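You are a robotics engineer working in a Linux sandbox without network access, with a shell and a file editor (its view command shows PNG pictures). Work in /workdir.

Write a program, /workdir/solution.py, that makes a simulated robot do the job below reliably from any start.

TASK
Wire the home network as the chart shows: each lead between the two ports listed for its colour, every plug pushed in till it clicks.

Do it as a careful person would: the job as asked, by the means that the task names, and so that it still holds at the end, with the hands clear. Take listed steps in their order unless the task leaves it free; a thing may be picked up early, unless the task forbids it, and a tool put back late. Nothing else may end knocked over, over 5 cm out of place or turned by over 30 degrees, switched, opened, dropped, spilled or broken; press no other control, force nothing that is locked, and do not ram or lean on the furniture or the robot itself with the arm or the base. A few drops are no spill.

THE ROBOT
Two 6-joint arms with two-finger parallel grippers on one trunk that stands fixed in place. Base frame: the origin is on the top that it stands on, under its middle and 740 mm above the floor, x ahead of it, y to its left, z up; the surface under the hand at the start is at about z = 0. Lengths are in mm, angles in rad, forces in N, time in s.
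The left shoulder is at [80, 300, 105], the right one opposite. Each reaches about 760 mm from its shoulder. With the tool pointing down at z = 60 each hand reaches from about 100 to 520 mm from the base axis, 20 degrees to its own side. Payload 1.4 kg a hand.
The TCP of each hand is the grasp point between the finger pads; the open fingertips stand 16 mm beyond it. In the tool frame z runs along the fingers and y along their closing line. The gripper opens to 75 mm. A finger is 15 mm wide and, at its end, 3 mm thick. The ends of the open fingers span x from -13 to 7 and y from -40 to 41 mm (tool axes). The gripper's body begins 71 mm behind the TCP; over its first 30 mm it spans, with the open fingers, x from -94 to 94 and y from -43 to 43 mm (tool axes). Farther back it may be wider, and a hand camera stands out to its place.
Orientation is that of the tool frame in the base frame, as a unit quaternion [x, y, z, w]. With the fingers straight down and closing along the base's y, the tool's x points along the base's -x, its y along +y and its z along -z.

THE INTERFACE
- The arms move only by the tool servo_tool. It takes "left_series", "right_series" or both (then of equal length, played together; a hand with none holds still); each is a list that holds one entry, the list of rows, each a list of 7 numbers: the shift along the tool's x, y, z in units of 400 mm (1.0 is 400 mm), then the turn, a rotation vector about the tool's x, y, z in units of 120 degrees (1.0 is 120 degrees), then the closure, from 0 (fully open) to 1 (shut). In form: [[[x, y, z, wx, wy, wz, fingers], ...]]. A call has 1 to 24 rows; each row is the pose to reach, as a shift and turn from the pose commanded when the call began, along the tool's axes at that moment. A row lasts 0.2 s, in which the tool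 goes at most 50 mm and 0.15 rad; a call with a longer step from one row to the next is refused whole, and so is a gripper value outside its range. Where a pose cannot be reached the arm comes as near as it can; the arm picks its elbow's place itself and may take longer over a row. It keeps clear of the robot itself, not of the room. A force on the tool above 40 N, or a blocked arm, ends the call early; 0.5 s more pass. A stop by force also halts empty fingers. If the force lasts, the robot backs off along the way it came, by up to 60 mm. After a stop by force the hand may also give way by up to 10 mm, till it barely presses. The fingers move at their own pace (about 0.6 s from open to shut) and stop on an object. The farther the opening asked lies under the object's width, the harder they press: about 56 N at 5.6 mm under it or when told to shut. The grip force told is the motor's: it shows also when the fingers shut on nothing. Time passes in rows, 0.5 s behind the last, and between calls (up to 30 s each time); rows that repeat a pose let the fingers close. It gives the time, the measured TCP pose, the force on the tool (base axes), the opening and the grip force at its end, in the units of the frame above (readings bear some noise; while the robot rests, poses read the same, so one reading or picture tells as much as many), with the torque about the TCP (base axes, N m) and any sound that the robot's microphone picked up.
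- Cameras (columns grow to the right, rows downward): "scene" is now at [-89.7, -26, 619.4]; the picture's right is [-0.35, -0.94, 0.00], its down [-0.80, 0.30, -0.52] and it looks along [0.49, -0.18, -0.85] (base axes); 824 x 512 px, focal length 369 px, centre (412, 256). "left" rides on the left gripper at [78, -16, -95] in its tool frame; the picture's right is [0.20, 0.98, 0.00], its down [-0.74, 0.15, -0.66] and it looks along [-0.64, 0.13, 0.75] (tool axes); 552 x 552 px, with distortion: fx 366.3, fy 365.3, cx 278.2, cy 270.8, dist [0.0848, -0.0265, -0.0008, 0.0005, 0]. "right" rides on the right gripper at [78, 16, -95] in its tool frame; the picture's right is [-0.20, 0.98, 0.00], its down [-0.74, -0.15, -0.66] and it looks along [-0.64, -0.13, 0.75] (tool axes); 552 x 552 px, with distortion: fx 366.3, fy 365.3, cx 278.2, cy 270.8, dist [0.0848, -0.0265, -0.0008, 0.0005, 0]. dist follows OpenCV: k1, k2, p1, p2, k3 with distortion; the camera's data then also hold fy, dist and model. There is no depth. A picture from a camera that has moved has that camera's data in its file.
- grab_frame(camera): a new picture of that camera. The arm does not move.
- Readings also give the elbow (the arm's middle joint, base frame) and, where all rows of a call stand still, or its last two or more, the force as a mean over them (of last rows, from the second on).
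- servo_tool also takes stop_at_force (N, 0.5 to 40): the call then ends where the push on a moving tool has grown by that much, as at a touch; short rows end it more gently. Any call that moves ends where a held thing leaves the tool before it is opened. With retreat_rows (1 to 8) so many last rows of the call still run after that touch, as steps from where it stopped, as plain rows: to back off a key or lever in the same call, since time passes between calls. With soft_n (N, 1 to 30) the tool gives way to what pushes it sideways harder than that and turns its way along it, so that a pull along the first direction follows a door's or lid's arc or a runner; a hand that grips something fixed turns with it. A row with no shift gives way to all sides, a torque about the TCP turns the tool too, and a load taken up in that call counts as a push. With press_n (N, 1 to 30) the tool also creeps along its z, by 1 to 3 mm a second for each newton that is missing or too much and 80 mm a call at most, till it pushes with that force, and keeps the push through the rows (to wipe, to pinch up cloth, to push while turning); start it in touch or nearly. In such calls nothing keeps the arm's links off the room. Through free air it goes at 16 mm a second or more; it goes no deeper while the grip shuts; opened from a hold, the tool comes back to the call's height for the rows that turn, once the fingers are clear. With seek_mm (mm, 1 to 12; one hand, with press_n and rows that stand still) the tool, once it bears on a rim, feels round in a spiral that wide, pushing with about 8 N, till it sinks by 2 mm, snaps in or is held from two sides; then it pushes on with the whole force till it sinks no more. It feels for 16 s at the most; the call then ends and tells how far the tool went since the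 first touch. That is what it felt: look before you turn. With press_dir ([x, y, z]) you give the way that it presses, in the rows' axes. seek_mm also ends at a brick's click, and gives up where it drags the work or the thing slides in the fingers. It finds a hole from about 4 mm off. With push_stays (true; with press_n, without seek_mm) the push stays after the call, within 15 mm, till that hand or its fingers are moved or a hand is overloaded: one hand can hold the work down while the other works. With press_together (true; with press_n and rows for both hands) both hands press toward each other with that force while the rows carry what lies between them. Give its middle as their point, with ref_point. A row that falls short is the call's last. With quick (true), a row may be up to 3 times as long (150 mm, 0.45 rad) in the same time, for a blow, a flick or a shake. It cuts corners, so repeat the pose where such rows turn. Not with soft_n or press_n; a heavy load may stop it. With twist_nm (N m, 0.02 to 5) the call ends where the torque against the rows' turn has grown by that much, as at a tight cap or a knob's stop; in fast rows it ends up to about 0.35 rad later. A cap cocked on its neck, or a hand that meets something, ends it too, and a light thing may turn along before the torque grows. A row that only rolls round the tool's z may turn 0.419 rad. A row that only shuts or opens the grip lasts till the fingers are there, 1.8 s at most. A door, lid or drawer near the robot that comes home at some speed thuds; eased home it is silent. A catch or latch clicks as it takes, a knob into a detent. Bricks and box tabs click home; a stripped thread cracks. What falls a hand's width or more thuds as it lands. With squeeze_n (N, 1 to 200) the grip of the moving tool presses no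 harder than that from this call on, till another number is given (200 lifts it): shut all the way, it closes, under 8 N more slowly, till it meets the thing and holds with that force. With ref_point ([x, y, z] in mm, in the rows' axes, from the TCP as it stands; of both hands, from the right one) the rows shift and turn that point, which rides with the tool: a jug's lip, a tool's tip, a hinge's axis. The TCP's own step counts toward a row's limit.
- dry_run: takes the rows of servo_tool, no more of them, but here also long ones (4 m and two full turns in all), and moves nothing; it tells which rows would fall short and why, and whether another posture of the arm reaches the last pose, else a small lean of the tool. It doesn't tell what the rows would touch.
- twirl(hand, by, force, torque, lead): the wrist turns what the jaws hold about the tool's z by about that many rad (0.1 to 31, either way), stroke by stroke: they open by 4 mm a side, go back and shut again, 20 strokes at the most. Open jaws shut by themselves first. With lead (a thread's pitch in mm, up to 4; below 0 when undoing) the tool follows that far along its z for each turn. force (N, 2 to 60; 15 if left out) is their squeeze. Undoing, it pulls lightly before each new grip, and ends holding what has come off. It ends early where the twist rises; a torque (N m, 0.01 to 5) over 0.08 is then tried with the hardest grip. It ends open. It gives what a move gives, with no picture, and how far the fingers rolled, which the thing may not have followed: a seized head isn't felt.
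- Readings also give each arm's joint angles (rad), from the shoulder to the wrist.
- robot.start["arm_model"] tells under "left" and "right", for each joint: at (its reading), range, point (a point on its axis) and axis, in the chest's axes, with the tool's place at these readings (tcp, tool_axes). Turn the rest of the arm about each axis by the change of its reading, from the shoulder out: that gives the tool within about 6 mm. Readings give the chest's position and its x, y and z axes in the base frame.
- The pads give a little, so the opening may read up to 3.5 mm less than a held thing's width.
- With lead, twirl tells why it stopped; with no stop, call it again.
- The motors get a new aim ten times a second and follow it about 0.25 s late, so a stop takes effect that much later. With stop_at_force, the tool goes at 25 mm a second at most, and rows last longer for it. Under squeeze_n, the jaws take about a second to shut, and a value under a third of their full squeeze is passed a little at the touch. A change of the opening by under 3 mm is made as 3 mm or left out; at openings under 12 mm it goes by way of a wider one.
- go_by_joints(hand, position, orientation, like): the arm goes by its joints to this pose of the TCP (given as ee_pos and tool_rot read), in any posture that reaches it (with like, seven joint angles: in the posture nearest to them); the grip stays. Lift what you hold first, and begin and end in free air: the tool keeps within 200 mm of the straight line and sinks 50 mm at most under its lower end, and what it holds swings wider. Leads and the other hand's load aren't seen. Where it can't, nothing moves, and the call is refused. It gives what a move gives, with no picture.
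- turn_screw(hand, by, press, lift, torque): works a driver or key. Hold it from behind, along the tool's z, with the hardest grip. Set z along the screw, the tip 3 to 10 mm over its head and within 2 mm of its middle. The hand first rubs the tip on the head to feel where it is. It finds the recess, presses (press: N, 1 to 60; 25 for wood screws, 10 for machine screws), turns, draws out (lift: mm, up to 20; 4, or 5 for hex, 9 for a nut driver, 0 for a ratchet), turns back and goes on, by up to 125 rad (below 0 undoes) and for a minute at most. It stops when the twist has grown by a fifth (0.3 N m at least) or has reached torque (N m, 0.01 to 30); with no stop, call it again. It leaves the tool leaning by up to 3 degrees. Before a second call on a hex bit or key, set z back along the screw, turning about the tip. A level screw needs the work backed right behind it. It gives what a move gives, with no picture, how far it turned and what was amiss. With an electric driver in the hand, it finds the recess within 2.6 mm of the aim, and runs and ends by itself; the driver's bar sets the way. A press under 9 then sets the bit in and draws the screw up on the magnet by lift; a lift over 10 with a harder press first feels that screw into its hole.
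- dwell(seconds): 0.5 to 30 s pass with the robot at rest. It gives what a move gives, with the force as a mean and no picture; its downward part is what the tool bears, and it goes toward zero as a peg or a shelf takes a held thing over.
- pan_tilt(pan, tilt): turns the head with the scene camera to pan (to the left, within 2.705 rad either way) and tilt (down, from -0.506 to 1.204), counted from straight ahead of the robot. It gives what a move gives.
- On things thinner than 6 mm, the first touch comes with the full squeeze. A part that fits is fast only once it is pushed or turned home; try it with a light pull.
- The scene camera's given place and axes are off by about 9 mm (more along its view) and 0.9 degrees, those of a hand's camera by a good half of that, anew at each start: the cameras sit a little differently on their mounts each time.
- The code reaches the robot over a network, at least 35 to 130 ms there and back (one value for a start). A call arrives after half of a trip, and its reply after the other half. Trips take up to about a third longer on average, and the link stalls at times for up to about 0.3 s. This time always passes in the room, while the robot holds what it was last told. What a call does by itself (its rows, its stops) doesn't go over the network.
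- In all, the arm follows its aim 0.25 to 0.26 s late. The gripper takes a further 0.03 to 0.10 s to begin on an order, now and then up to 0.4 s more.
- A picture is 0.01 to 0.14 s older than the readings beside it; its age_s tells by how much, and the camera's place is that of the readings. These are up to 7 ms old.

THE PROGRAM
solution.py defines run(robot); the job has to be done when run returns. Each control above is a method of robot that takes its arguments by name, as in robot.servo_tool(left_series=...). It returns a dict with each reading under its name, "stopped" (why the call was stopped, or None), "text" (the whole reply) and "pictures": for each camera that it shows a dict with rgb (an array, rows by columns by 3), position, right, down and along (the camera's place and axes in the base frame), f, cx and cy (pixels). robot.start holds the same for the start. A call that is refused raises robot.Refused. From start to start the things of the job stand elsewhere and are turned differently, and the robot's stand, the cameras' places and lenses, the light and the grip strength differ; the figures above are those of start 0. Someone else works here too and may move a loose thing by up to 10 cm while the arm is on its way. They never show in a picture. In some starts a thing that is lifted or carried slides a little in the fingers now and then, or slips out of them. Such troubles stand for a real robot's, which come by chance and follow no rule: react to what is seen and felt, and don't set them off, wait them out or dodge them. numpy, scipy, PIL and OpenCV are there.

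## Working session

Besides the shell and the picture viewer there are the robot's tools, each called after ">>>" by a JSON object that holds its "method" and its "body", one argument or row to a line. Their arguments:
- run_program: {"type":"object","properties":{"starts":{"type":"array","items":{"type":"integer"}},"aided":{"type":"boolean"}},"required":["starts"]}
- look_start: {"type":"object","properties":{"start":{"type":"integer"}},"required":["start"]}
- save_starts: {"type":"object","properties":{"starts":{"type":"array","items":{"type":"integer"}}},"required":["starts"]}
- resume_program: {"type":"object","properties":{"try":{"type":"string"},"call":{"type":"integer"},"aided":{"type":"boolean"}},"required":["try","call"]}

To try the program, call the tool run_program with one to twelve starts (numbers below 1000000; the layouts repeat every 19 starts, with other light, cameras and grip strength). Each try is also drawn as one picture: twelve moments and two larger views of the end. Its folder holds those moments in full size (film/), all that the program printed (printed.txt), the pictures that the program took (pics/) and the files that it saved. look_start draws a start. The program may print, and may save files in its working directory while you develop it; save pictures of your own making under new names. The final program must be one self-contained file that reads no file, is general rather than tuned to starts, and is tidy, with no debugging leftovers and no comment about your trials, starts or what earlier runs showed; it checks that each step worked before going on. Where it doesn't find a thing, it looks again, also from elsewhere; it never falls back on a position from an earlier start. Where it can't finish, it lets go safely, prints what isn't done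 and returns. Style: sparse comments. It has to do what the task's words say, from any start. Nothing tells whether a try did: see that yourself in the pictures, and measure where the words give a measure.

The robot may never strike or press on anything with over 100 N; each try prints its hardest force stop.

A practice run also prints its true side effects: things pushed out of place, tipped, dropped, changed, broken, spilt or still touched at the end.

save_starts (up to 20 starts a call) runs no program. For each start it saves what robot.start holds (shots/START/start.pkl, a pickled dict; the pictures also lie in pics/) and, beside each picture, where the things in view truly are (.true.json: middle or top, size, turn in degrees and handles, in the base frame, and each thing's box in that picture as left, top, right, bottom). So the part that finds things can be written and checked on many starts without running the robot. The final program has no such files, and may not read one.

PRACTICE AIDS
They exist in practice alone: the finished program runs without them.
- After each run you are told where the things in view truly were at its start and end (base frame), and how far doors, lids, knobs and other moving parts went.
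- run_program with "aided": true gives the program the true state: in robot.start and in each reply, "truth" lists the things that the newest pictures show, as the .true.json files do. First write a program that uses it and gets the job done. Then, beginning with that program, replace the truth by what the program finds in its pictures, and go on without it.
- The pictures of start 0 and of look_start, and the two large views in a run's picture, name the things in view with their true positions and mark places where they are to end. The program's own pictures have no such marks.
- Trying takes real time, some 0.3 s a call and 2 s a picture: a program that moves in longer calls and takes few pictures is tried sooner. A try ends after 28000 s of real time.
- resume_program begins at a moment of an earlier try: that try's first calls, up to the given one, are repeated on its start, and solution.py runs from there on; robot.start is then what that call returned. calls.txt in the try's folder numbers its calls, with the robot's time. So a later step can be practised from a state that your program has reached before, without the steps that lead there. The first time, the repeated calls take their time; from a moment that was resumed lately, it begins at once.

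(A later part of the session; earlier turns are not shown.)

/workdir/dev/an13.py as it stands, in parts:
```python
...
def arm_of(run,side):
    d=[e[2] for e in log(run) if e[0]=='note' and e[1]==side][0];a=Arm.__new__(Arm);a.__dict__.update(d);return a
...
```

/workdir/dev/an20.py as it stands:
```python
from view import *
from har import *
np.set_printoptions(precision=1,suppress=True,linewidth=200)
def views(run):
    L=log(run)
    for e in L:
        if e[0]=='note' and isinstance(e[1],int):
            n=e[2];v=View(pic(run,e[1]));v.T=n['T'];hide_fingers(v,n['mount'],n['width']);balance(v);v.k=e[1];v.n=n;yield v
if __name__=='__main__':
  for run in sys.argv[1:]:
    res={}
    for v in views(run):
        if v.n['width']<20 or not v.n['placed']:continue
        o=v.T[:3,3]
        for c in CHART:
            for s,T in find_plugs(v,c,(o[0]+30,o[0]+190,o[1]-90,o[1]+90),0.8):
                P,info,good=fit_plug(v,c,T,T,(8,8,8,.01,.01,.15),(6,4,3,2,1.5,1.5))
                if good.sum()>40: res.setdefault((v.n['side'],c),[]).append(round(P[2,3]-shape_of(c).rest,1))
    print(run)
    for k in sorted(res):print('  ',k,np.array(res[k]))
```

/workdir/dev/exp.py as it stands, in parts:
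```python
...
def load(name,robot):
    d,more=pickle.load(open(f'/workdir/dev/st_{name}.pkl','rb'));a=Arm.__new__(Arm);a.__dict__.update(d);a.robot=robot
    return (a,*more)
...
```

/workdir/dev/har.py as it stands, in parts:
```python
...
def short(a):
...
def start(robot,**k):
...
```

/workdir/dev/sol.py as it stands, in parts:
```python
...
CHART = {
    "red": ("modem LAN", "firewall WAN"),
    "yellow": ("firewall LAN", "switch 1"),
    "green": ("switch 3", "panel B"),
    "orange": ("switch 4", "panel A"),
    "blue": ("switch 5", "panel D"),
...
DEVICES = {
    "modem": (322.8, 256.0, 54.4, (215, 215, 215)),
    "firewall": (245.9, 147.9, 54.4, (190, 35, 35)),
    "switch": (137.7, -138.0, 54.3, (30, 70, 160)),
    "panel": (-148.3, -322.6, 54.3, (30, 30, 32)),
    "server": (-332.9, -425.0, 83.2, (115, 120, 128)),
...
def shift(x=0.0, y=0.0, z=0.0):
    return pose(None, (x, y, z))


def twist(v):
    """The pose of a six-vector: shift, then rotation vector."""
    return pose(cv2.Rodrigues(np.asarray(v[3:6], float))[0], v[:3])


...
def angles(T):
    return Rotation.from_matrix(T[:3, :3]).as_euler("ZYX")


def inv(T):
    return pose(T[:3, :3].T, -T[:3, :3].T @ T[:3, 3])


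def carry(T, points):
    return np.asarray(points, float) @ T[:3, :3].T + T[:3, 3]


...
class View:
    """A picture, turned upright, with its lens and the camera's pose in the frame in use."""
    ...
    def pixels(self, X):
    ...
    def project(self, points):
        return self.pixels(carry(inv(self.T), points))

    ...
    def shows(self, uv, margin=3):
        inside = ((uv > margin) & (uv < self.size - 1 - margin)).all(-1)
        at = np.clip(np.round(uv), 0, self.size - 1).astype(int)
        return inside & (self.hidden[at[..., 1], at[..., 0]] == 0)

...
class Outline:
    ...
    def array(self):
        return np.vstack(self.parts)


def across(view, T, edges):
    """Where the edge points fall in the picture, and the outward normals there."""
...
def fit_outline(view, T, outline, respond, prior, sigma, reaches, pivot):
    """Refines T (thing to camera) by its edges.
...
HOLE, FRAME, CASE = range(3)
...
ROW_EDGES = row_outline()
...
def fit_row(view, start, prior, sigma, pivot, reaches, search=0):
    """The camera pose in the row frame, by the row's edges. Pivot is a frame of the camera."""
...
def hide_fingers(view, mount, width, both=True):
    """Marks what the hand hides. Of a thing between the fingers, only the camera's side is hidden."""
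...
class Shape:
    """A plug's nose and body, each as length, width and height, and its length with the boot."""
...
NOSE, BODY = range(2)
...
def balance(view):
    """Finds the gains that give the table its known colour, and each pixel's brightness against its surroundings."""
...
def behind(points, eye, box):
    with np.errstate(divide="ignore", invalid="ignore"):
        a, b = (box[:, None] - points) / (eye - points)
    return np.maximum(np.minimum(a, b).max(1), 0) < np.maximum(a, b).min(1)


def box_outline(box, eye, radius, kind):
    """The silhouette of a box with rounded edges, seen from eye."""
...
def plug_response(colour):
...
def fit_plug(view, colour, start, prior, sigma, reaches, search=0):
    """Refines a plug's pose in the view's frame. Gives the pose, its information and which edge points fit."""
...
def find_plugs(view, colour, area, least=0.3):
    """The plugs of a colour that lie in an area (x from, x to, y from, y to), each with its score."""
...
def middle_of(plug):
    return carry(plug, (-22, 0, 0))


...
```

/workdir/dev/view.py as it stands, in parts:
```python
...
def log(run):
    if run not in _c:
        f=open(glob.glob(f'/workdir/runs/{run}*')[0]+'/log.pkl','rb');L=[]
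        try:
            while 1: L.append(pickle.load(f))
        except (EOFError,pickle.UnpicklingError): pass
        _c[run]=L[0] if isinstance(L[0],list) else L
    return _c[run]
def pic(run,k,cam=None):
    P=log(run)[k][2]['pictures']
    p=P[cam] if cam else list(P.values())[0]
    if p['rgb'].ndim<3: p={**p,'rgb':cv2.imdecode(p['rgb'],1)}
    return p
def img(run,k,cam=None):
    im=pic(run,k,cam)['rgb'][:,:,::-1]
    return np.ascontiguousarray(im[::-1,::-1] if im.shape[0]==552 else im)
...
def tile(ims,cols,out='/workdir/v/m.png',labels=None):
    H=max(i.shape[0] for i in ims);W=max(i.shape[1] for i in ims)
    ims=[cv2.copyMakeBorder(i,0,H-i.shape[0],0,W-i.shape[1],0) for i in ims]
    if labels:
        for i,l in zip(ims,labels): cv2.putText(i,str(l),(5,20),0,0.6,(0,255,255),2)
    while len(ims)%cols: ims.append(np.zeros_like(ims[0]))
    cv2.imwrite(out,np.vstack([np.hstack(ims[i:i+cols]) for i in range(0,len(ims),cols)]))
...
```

View /workdir/v/m.png

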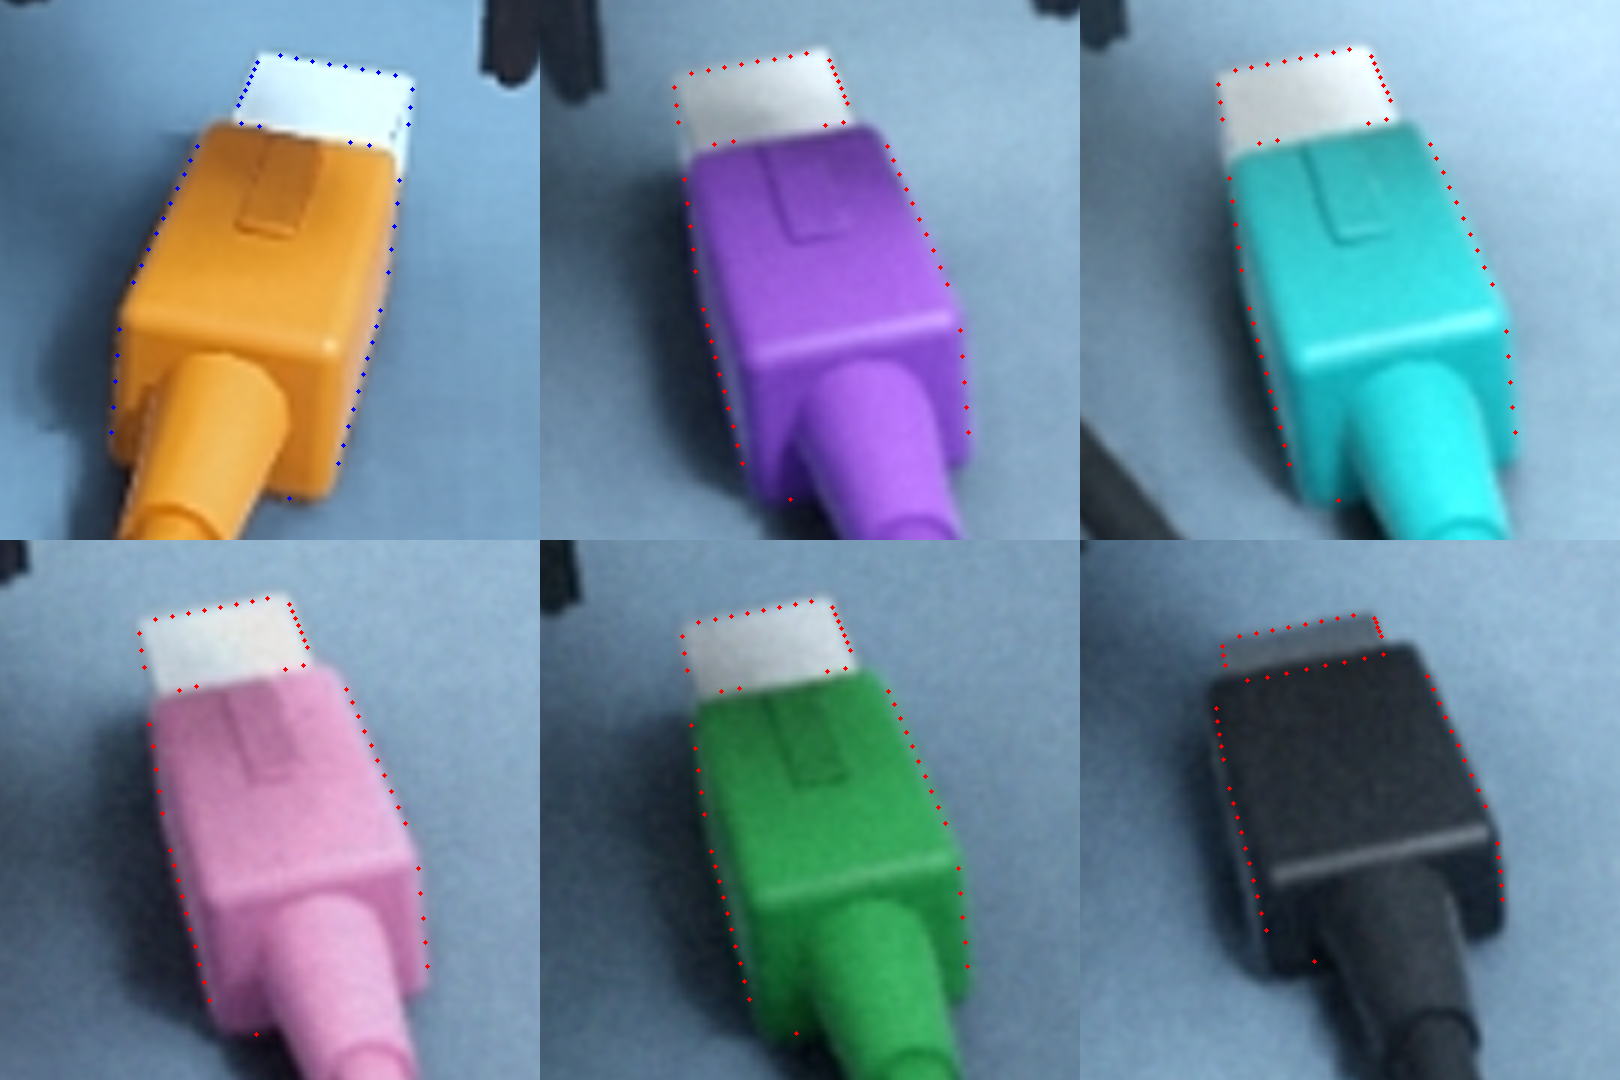

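```bash
cd /workdir/dev; cat > an22.py <<'EOF'
from an20 import *
import sol
ALL=sol.ROW_EDGES.copy()
for run,ks in[('027_start0',(22,26,51,84,88,102,106,120,124,165)),('027_start3',(61,65,79,83,97,101))]:
  for v in views(run):
    if not any(abs(v.k-k)<1.5 for k in ks):continue
    T0=v.T.copy();o=T0[:3,3]
    P=[fit_plug(v,c,T,T,(8,8,8,.01,.01,.15),(6,4,3,2,1.5,1.5)) for c in CHART if c!='black' for s,T in find_plugs(v,c,(o[0]+30,o[0]+190,o[1]-90,o[1]+90),0.8)]
    P=[middle_of(p[0]) for p in P if p[2].sum()>44]
    if not P:continue
    out=f'{v.k} {v.n["side"][0]} y{o[1]:.0f} x{P[0][0]:.0f} dz {np.mean([p[2] for p in P])-6:.1f} |'
    for name,sel in[('all',ALL[:,0]<1),('ports',ALL[:,9]!=CASE)]+[(d,(ALL[:,1]<=l+.1)&(ALL[:,1]>=r-.1)) for d,(l,r,_,_) in DEVICES.items() if d in('switch','panel','server')]:
        sol.ROW_EDGES=ALL[sel]
        T,info,pg,cg=fit_row(v,T0,T0,[20,20,20,.1,.1,.1],np.eye(4),[3,2,1.5,1.5])
        if pg.sum()>25: out+=f' {name} {np.mean([carry(T@inv(T0),p)[2] for p in P])-6:.1f}({pg.sum()},{cg.sum()})'
    sol.ROW_EDGES=ALL;print(out)
EOF
python3 an22.py
```

```text
23 l y50 x-91 dz -0.1 | all -0.1(233,66) ports 0.5(233,0) switch -0.7(204,51)
26 l y78 x-56 dz -0.7 | all -0.4(250,31) ports -0.4(250,0) switch 0.0(180,16)
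52 l y-5 x-54 dz 1.6 | all 1.1(252,57) ports 1.3(252,0) switch 1.1(191,42)
85 r y-174 x-68 dz -12.2 | all -12.3(237,53) ports -12.4(236,0) switch -14.3(81,10) panel -14.1(98,16) server -11.5(50,11)
88 r y-160 x-66 dz -2.4 | all -3.3(197,44) ports -3.3(198,0) switch -2.0(83,7) panel -5.1(112,25)
103 r y-76 x-45 dz -2.4 | all -2.6(221,55) ports -2.7(219,0) switch -2.1(122,35) panel -6.6(93,4)
106 r y-147 x-47 dz -1.0 | all -0.9(183,33) ports -0.8(184,0) switch -0.9(137,30) panel -1.0(45,6)
121 r y-427 x-146 dz -1.6 | all 0.3(75,30) ports 0.2(75,0) panel -5.5(38,6)
124 r y-401 x-144 dz -2.5 | all -1.3(86,26) ports -0.9(86,0) panel -7.1(35,6) server -2.3(35,8)
62 r y-224 x-162 dz -3.2 | all -8.9(182,44) ports -10.6(182,0) switch -5.0(47,9) panel -12.1(119,23)
65 r y-228 x-161 dz -3.5 | all -11.8(105,42) ports -13.5(104,0) panel -13.8(91,25)
80 r y-180 x-104 dz -1.0 | all -1.4(235,59) ports -1.6(235,0) switch -3.0(75,12) panel -4.2(104,7) server -0.7(60,15)
83 r y-162 x-103 dz -2.4 | all -3.3(203,31) ports -3.0(204,0) switch -1.3(86,3) panel -4.3(115,21)
98 r y-86 x-102 dz -3.0 | all -4.8(210,49) ports -5.3(207,0) switch -4.6(129,30) panel -8.2(74,8)
101 r y-119 x-107 dz -3.1 | all -5.2(250,43) ports -4.7(250,0) switch -3.2(133,25) panel -5.1(110,18)
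```

```bash
cd /workdir/dev; python3 -c "
import pickle;s=pickle.load(open('../shots/0/start.pkl','rb'));print(s['arm_model']['right']['range'],s['arm_model']['right']['at'])"; cat > an23.py <<'EOF'
from an20 import *
ims=[]
for run,ks in[('027_start0',(166,169,175,180)),('027_start5',(154,157,163,168))]:
  L=log(run)
  for k in ks:
    v=min(views(run),key=lambda v:abs(v.k-k)) ;p=[e[2] for e in L if e[0]=='plug' and e[1]==v.k and e[2]['colour']=='black'];P=min(p,key=lambda q:q['P'][1,3])['P']
    d=np.linalg.norm(P[:3,3]-v.T[:3,3]);w=int(12000/d);S=440/w
    c=v.project(carry(P,[(-24,0,0)]))[0];im=(255*(img(run,v.k)/255.)**.55).astype(np.uint8)
    M=np.array([[S,0,220-S*c[0]],[0,S,220-S*c[1]]]);ims.append(cv2.warpAffine(im,M,(440,440),flags=cv2.INTER_CUBIC))
tile(ims,4)
EOF
python3 an23.py
```

```text
[[-2.58309, 3.01942], [-1.53589, 2.05949], [0.0, 0.0], [0.03491, 3.05433], [-1.53589, 1.53589], [0.03491, 3.10669], [-2.05949, 2.05949]] [0.0096, 0.45413, 0.0, 1.28456, 1.42785, 1.55875, 0.01257]Traceback (most recent call last):
  File "/workdir/dev/an23.py", line 6, in <module>
    v=min(views(run),key=lambda v:abs(v.k-k)) ;p=[e[2] for e in L if e[0]=='plug' and e[1]==v.k and e[2]['colour']=='black'];P=min(p,key=lambda q:q['P'][1,3])['P']
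                                                                                                                               ~~~^^^^^^^^^^^^^^^^^^^^^^^^^^^^
ValueError: min() iterable argument is empty
```

View /workdir/v/m.png

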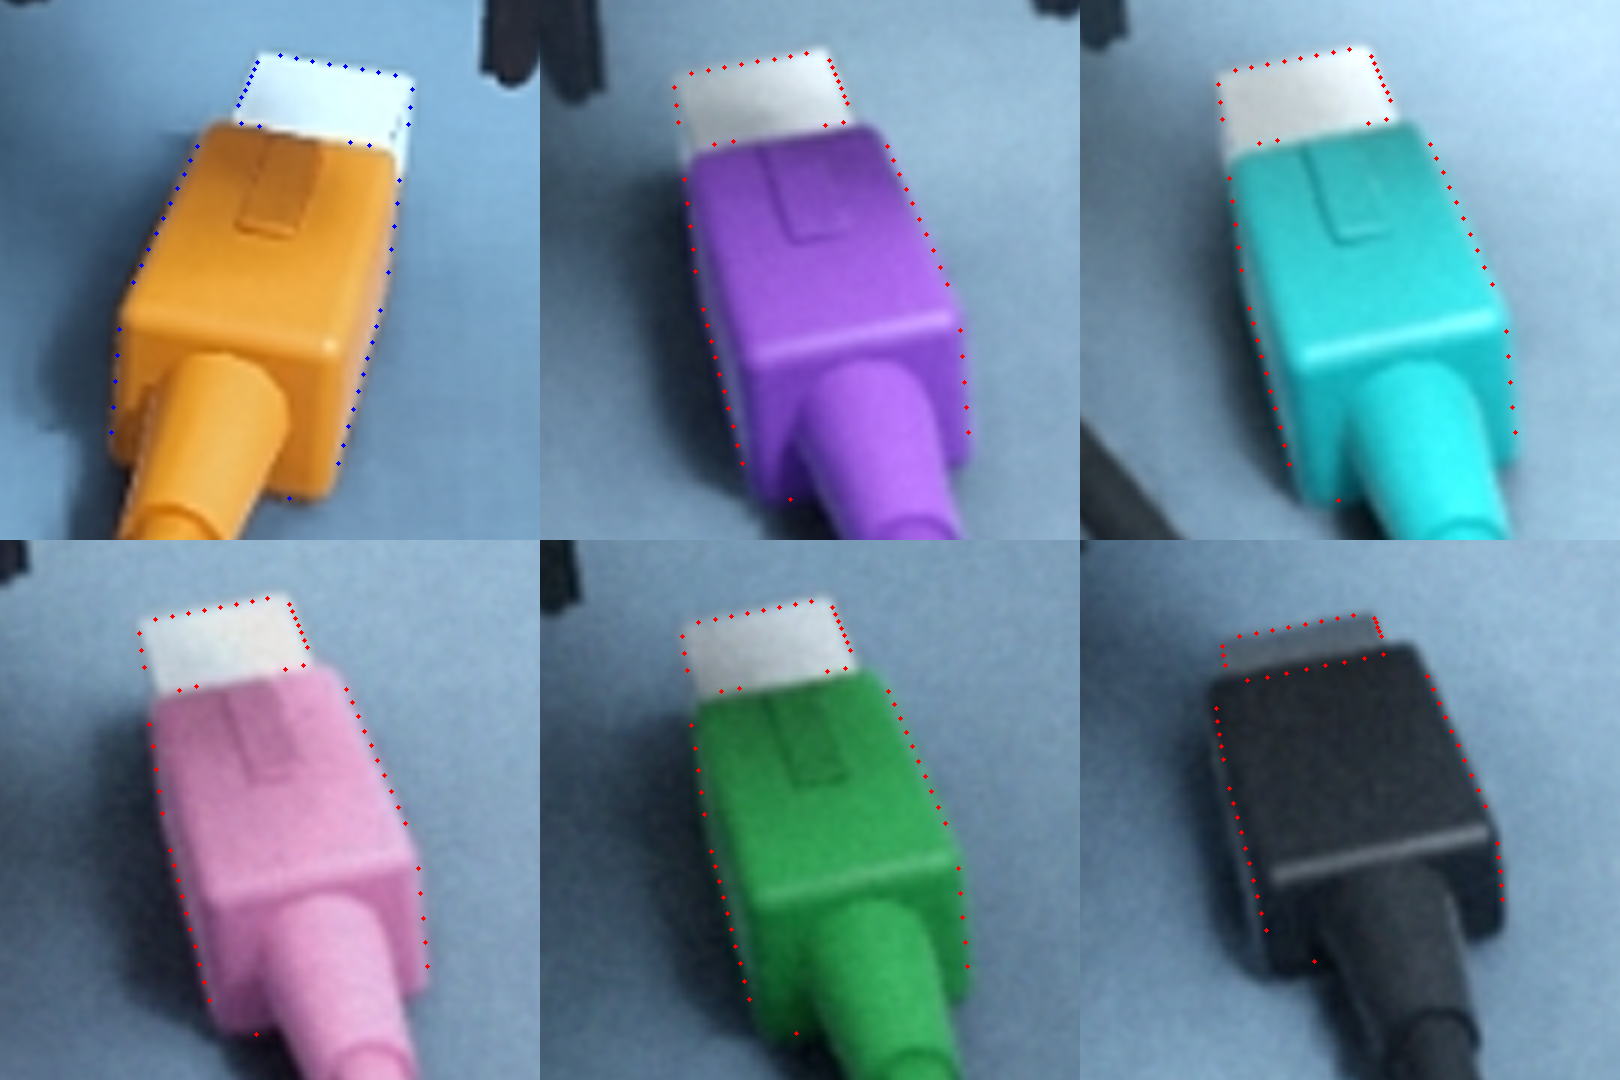

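```bash
cd /workdir/dev; sed -i '1a import os\nif os.path.exists("/workdir/v/m.png") and os.getcwd().endswith("dev"): os.remove("/workdir/v/m.png")' view.py; cat > an23.py <<'EOF'
from an20 import *
ims=[]
for run in('027_start0','027_start5'):
  L=log(run)
  for v in views(run):
    p=[e[2] for e in L if e[0]=='plug' and e[1]==v.k and e[2]['colour']=='black']
    if not p:continue
    P=min(p,key=lambda q:q['P'][1,3])['P'];print(run,v.k)
    d=np.linalg.norm(P[:3,3]-v.T[:3,3]);w=int(14000/d);S=360/w
    c=v.project(carry(P,[(-24,0,0)]))[0];im=(255*(img(run,v.k)/255.)**.6).astype(np.uint8)
    M=np.array([[S,0,180-S*c[0]],[0,S,180-S*c[1]]]);ims.append(cv2.warpAffine(im,M,(360,360),flags=cv2.INTER_CUBIC))
tile(ims,4)
EOF
python3 an23.py
```

```text
027_start0 169
027_start0 174
027_start0 180
027_start5 157
027_start5 162
027_start5 168
```

View /workdir/v/m.png

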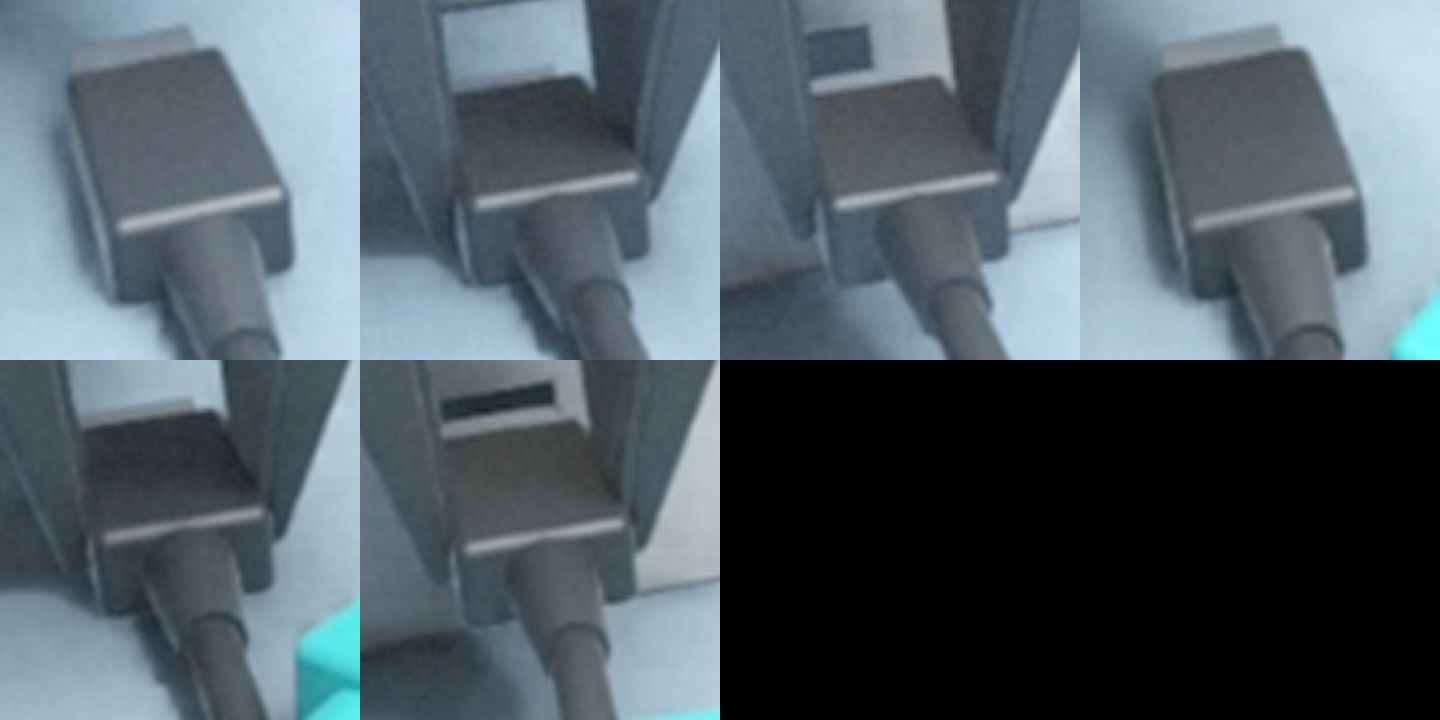

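```bash
cd /workdir/dev; cat > an24.py <<'EOF'
from an20 import *
import sol
from scipy.optimize import least_squares
def outline(d,T,mark=False):
    nl,nh,bl,bh,r=d;sh=Shape((nl,12,nh),(bl,16,bh),45);eye=inv(T)[:3,3]
    nose=box_outline(sh.nose_box,eye,0.,NOSE);body=box_outline(sh.body_box,eye,r,BODY)
    graze=(np.abs(body[:,3])>.9)&(body[:,2]<0)
    e=np.vstack([nose,body]);keep=np.r_[~behind(nose[:,:3],eye,sh.body_box+[[-.5],[.5]]),~behind(body[:,:3],eye,sh.boot_box+[[0,.4,0],[0,-.4,0]])&~graze]
    return e,keep
data=[];d0=np.array([8.5,4.5,24,8.,1.])
for run in('027_start0','027_start3','027_start5','024_start13','024_start0','024_start23'):
  if run.startswith('024'):
    import an13;a=an13.arm_of(run,'right');V=[]
    for k,e in enumerate(log(run)):
        if e[0]=='note' and isinstance(e[1],int):
            v=View(pic(run,e[1]));v.T=e[2]['T'];hide_fingers(v,e[2]['mount'],e[2]['width']);balance(v);v.k=e[1];v.n=e[2];V.append(v)
  else: V=[v for v in views(run) if v.n['side']=='right' and v.n['held'] is None]
  for v in V:
    hide_fingers(v,v.n['mount'],v.n['width'],False);o=v.T[:3,3]
    if o[1]>-280:continue
    for s,P in find_plugs(v,'black',(o[0]+30,o[0]+190,max(o[1]-80,-430),min(o[1]+80,-290)),0.8): data.append([v,inv(v.T)@P,run])
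print(len(data))
for it in range(4):
    obs=[]
    for D in data:
        v,T,run=D;ol=lambda T:(lambda e,k:e[k])(*outline(d0,T))
        T,info,e,good=fit_outline(v,T,ol,plug_response('black'),T,(6,6,6,.01,.01,.1),(4,3,2,1.5) if it==0 else (2,1.5),shift(-22));D[1]=T
        e,keep=outline(d0,T);uv,n=across(v,T,e);st=np.arange(-6,6.01,.5);r=plug_response('black')(v,uv[:,None]+n[:,None]*st[:,None],e[:,9].astype(int))
        m=r*np.exp(-.5*(st/2)**2);k=np.clip(m.argmax(1),1,len(st)-2);i=np.arange(len(e));a,b,c=r[i,k-1],r[i,k],r[i,k+1]
        off=st[k]+.25*np.clip((a-c)/np.minimum(a-2*b+c,-1e-9),-1,1);ok=keep&v.shows(uv)&(b>1.5)
        obs.append((v,T,n,(uv*n).sum(1)+off,ok))
    def res(x):
        d=np.r_[x[:4],1.];out=[]
        for j,(v,T,n,t,ok) in enumerate(obs):
            p=x[4+6*j:10+6*j];e,_=outline(d,T)
            out+=[((v.pixels(carry(T@shift(-22)@twist(p)@shift(22),e[:,:3]))*n).sum(1)-t)[ok]/.3,angles(v.T@T@twist(p))[1:]/.015]
        return np.r_[np.concatenate(out),(x[1]-4.5)/.05]
    x=np.r_[d0[:4],np.zeros(6*len(obs))];S=least_squares(res,x,loss='cauchy',max_nfev=8);d0[:4]=S.x[:4];print(np.round(d0,2),S.cost)
    for j,D in enumerate(data):D[1]=D[1]@shift(-22)@twist(S.x[4+6*j:10+6*j])@shift(22)
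for v,T,run in data:print(run,v.k,short(v.T@T))
EOF
time python3 an24.py 2>&1 | tail -32
```

```text
25
[ 8.2  4.5 23.9  8.9  1. ] 297.1097756616485
[ 8.2  4.5 24.   9.   1. ] 290.0728535839621
[ 8.3  4.5 24.   9.1  1. ] 310.70163454122314
[ 8.2  4.5 24.   9.1  1. ] 328.0393522524141
027_start0 124 <-44.8 -319.9 0.4 | 20 0 -0>
027_start0 166 <-33.7 -325.4 -0.4 | 1 -0 2>
027_start0 166 <-31.8 -365.3 -0.1 | 2 -1 -0>
027_start0 169 <-32.5 -364.9 1.3 | 2 0 -0>
027_start0 169 <-34.5 -325.7 1.3 | 1 0 -0>
027_start3 116 <-55.6 -365.8 1.8 | 1 -2 0>
027_start3 161 <-53.1 -325.9 -0.8 | -0 -0 0>
027_start3 161 <-52.9 -368.2 -1.4 | -6 -2 -0>
027_start3 164 <-52.8 -368.1 -0.3 | -6 -0 -1>
027_start3 164 <-53.0 -325.7 0.3 | 0 -0 0>
027_start5 124 <-29.9 -364.2 0.3 | -3 -1 -0>
027_start5 127 <-30.7 -364.3 1.6 | -2 1 1>
027_start5 154 <-31.5 -364.8 1.0 | -8 0 -0>
027_start5 154 <-27.0 -325.3 0.3 | -3 0 0>
027_start5 157 <-29.4 -365.5 0.2 | -8 0 -0>
027_start5 157 <-25.3 -325.3 0.4 | -4 -1 0>
024_start13 22 <-86.7 -367.7 -4.6 | -14 -1 1>
024_start13 25 <-81.9 -328.0 -1.8 | -14 -0 -0>
024_start13 25 <-91.6 -367.8 -1.4 | -14 -3 -0>
024_start0 25 <-32.4 -359.7 -0.3 | 20 -0 0>
024_start0 25 <-51.2 -320.1 2.5 | 24 2 0>
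024_start23 22 <-71.7 -370.0 -1.5 | 17 -1 -0>
024_start23 22 <-103.6 -339.0 10.8 | 17 5 -0>
024_start23 25 <-90.4 -337.9 7.7 | 14 5 -0>
024_start23 25 <-71.8 -369.0 -2.0 | 19 -4 0>
real	1m38.327s
user	1m40.593s
sys	0m0.364s
```

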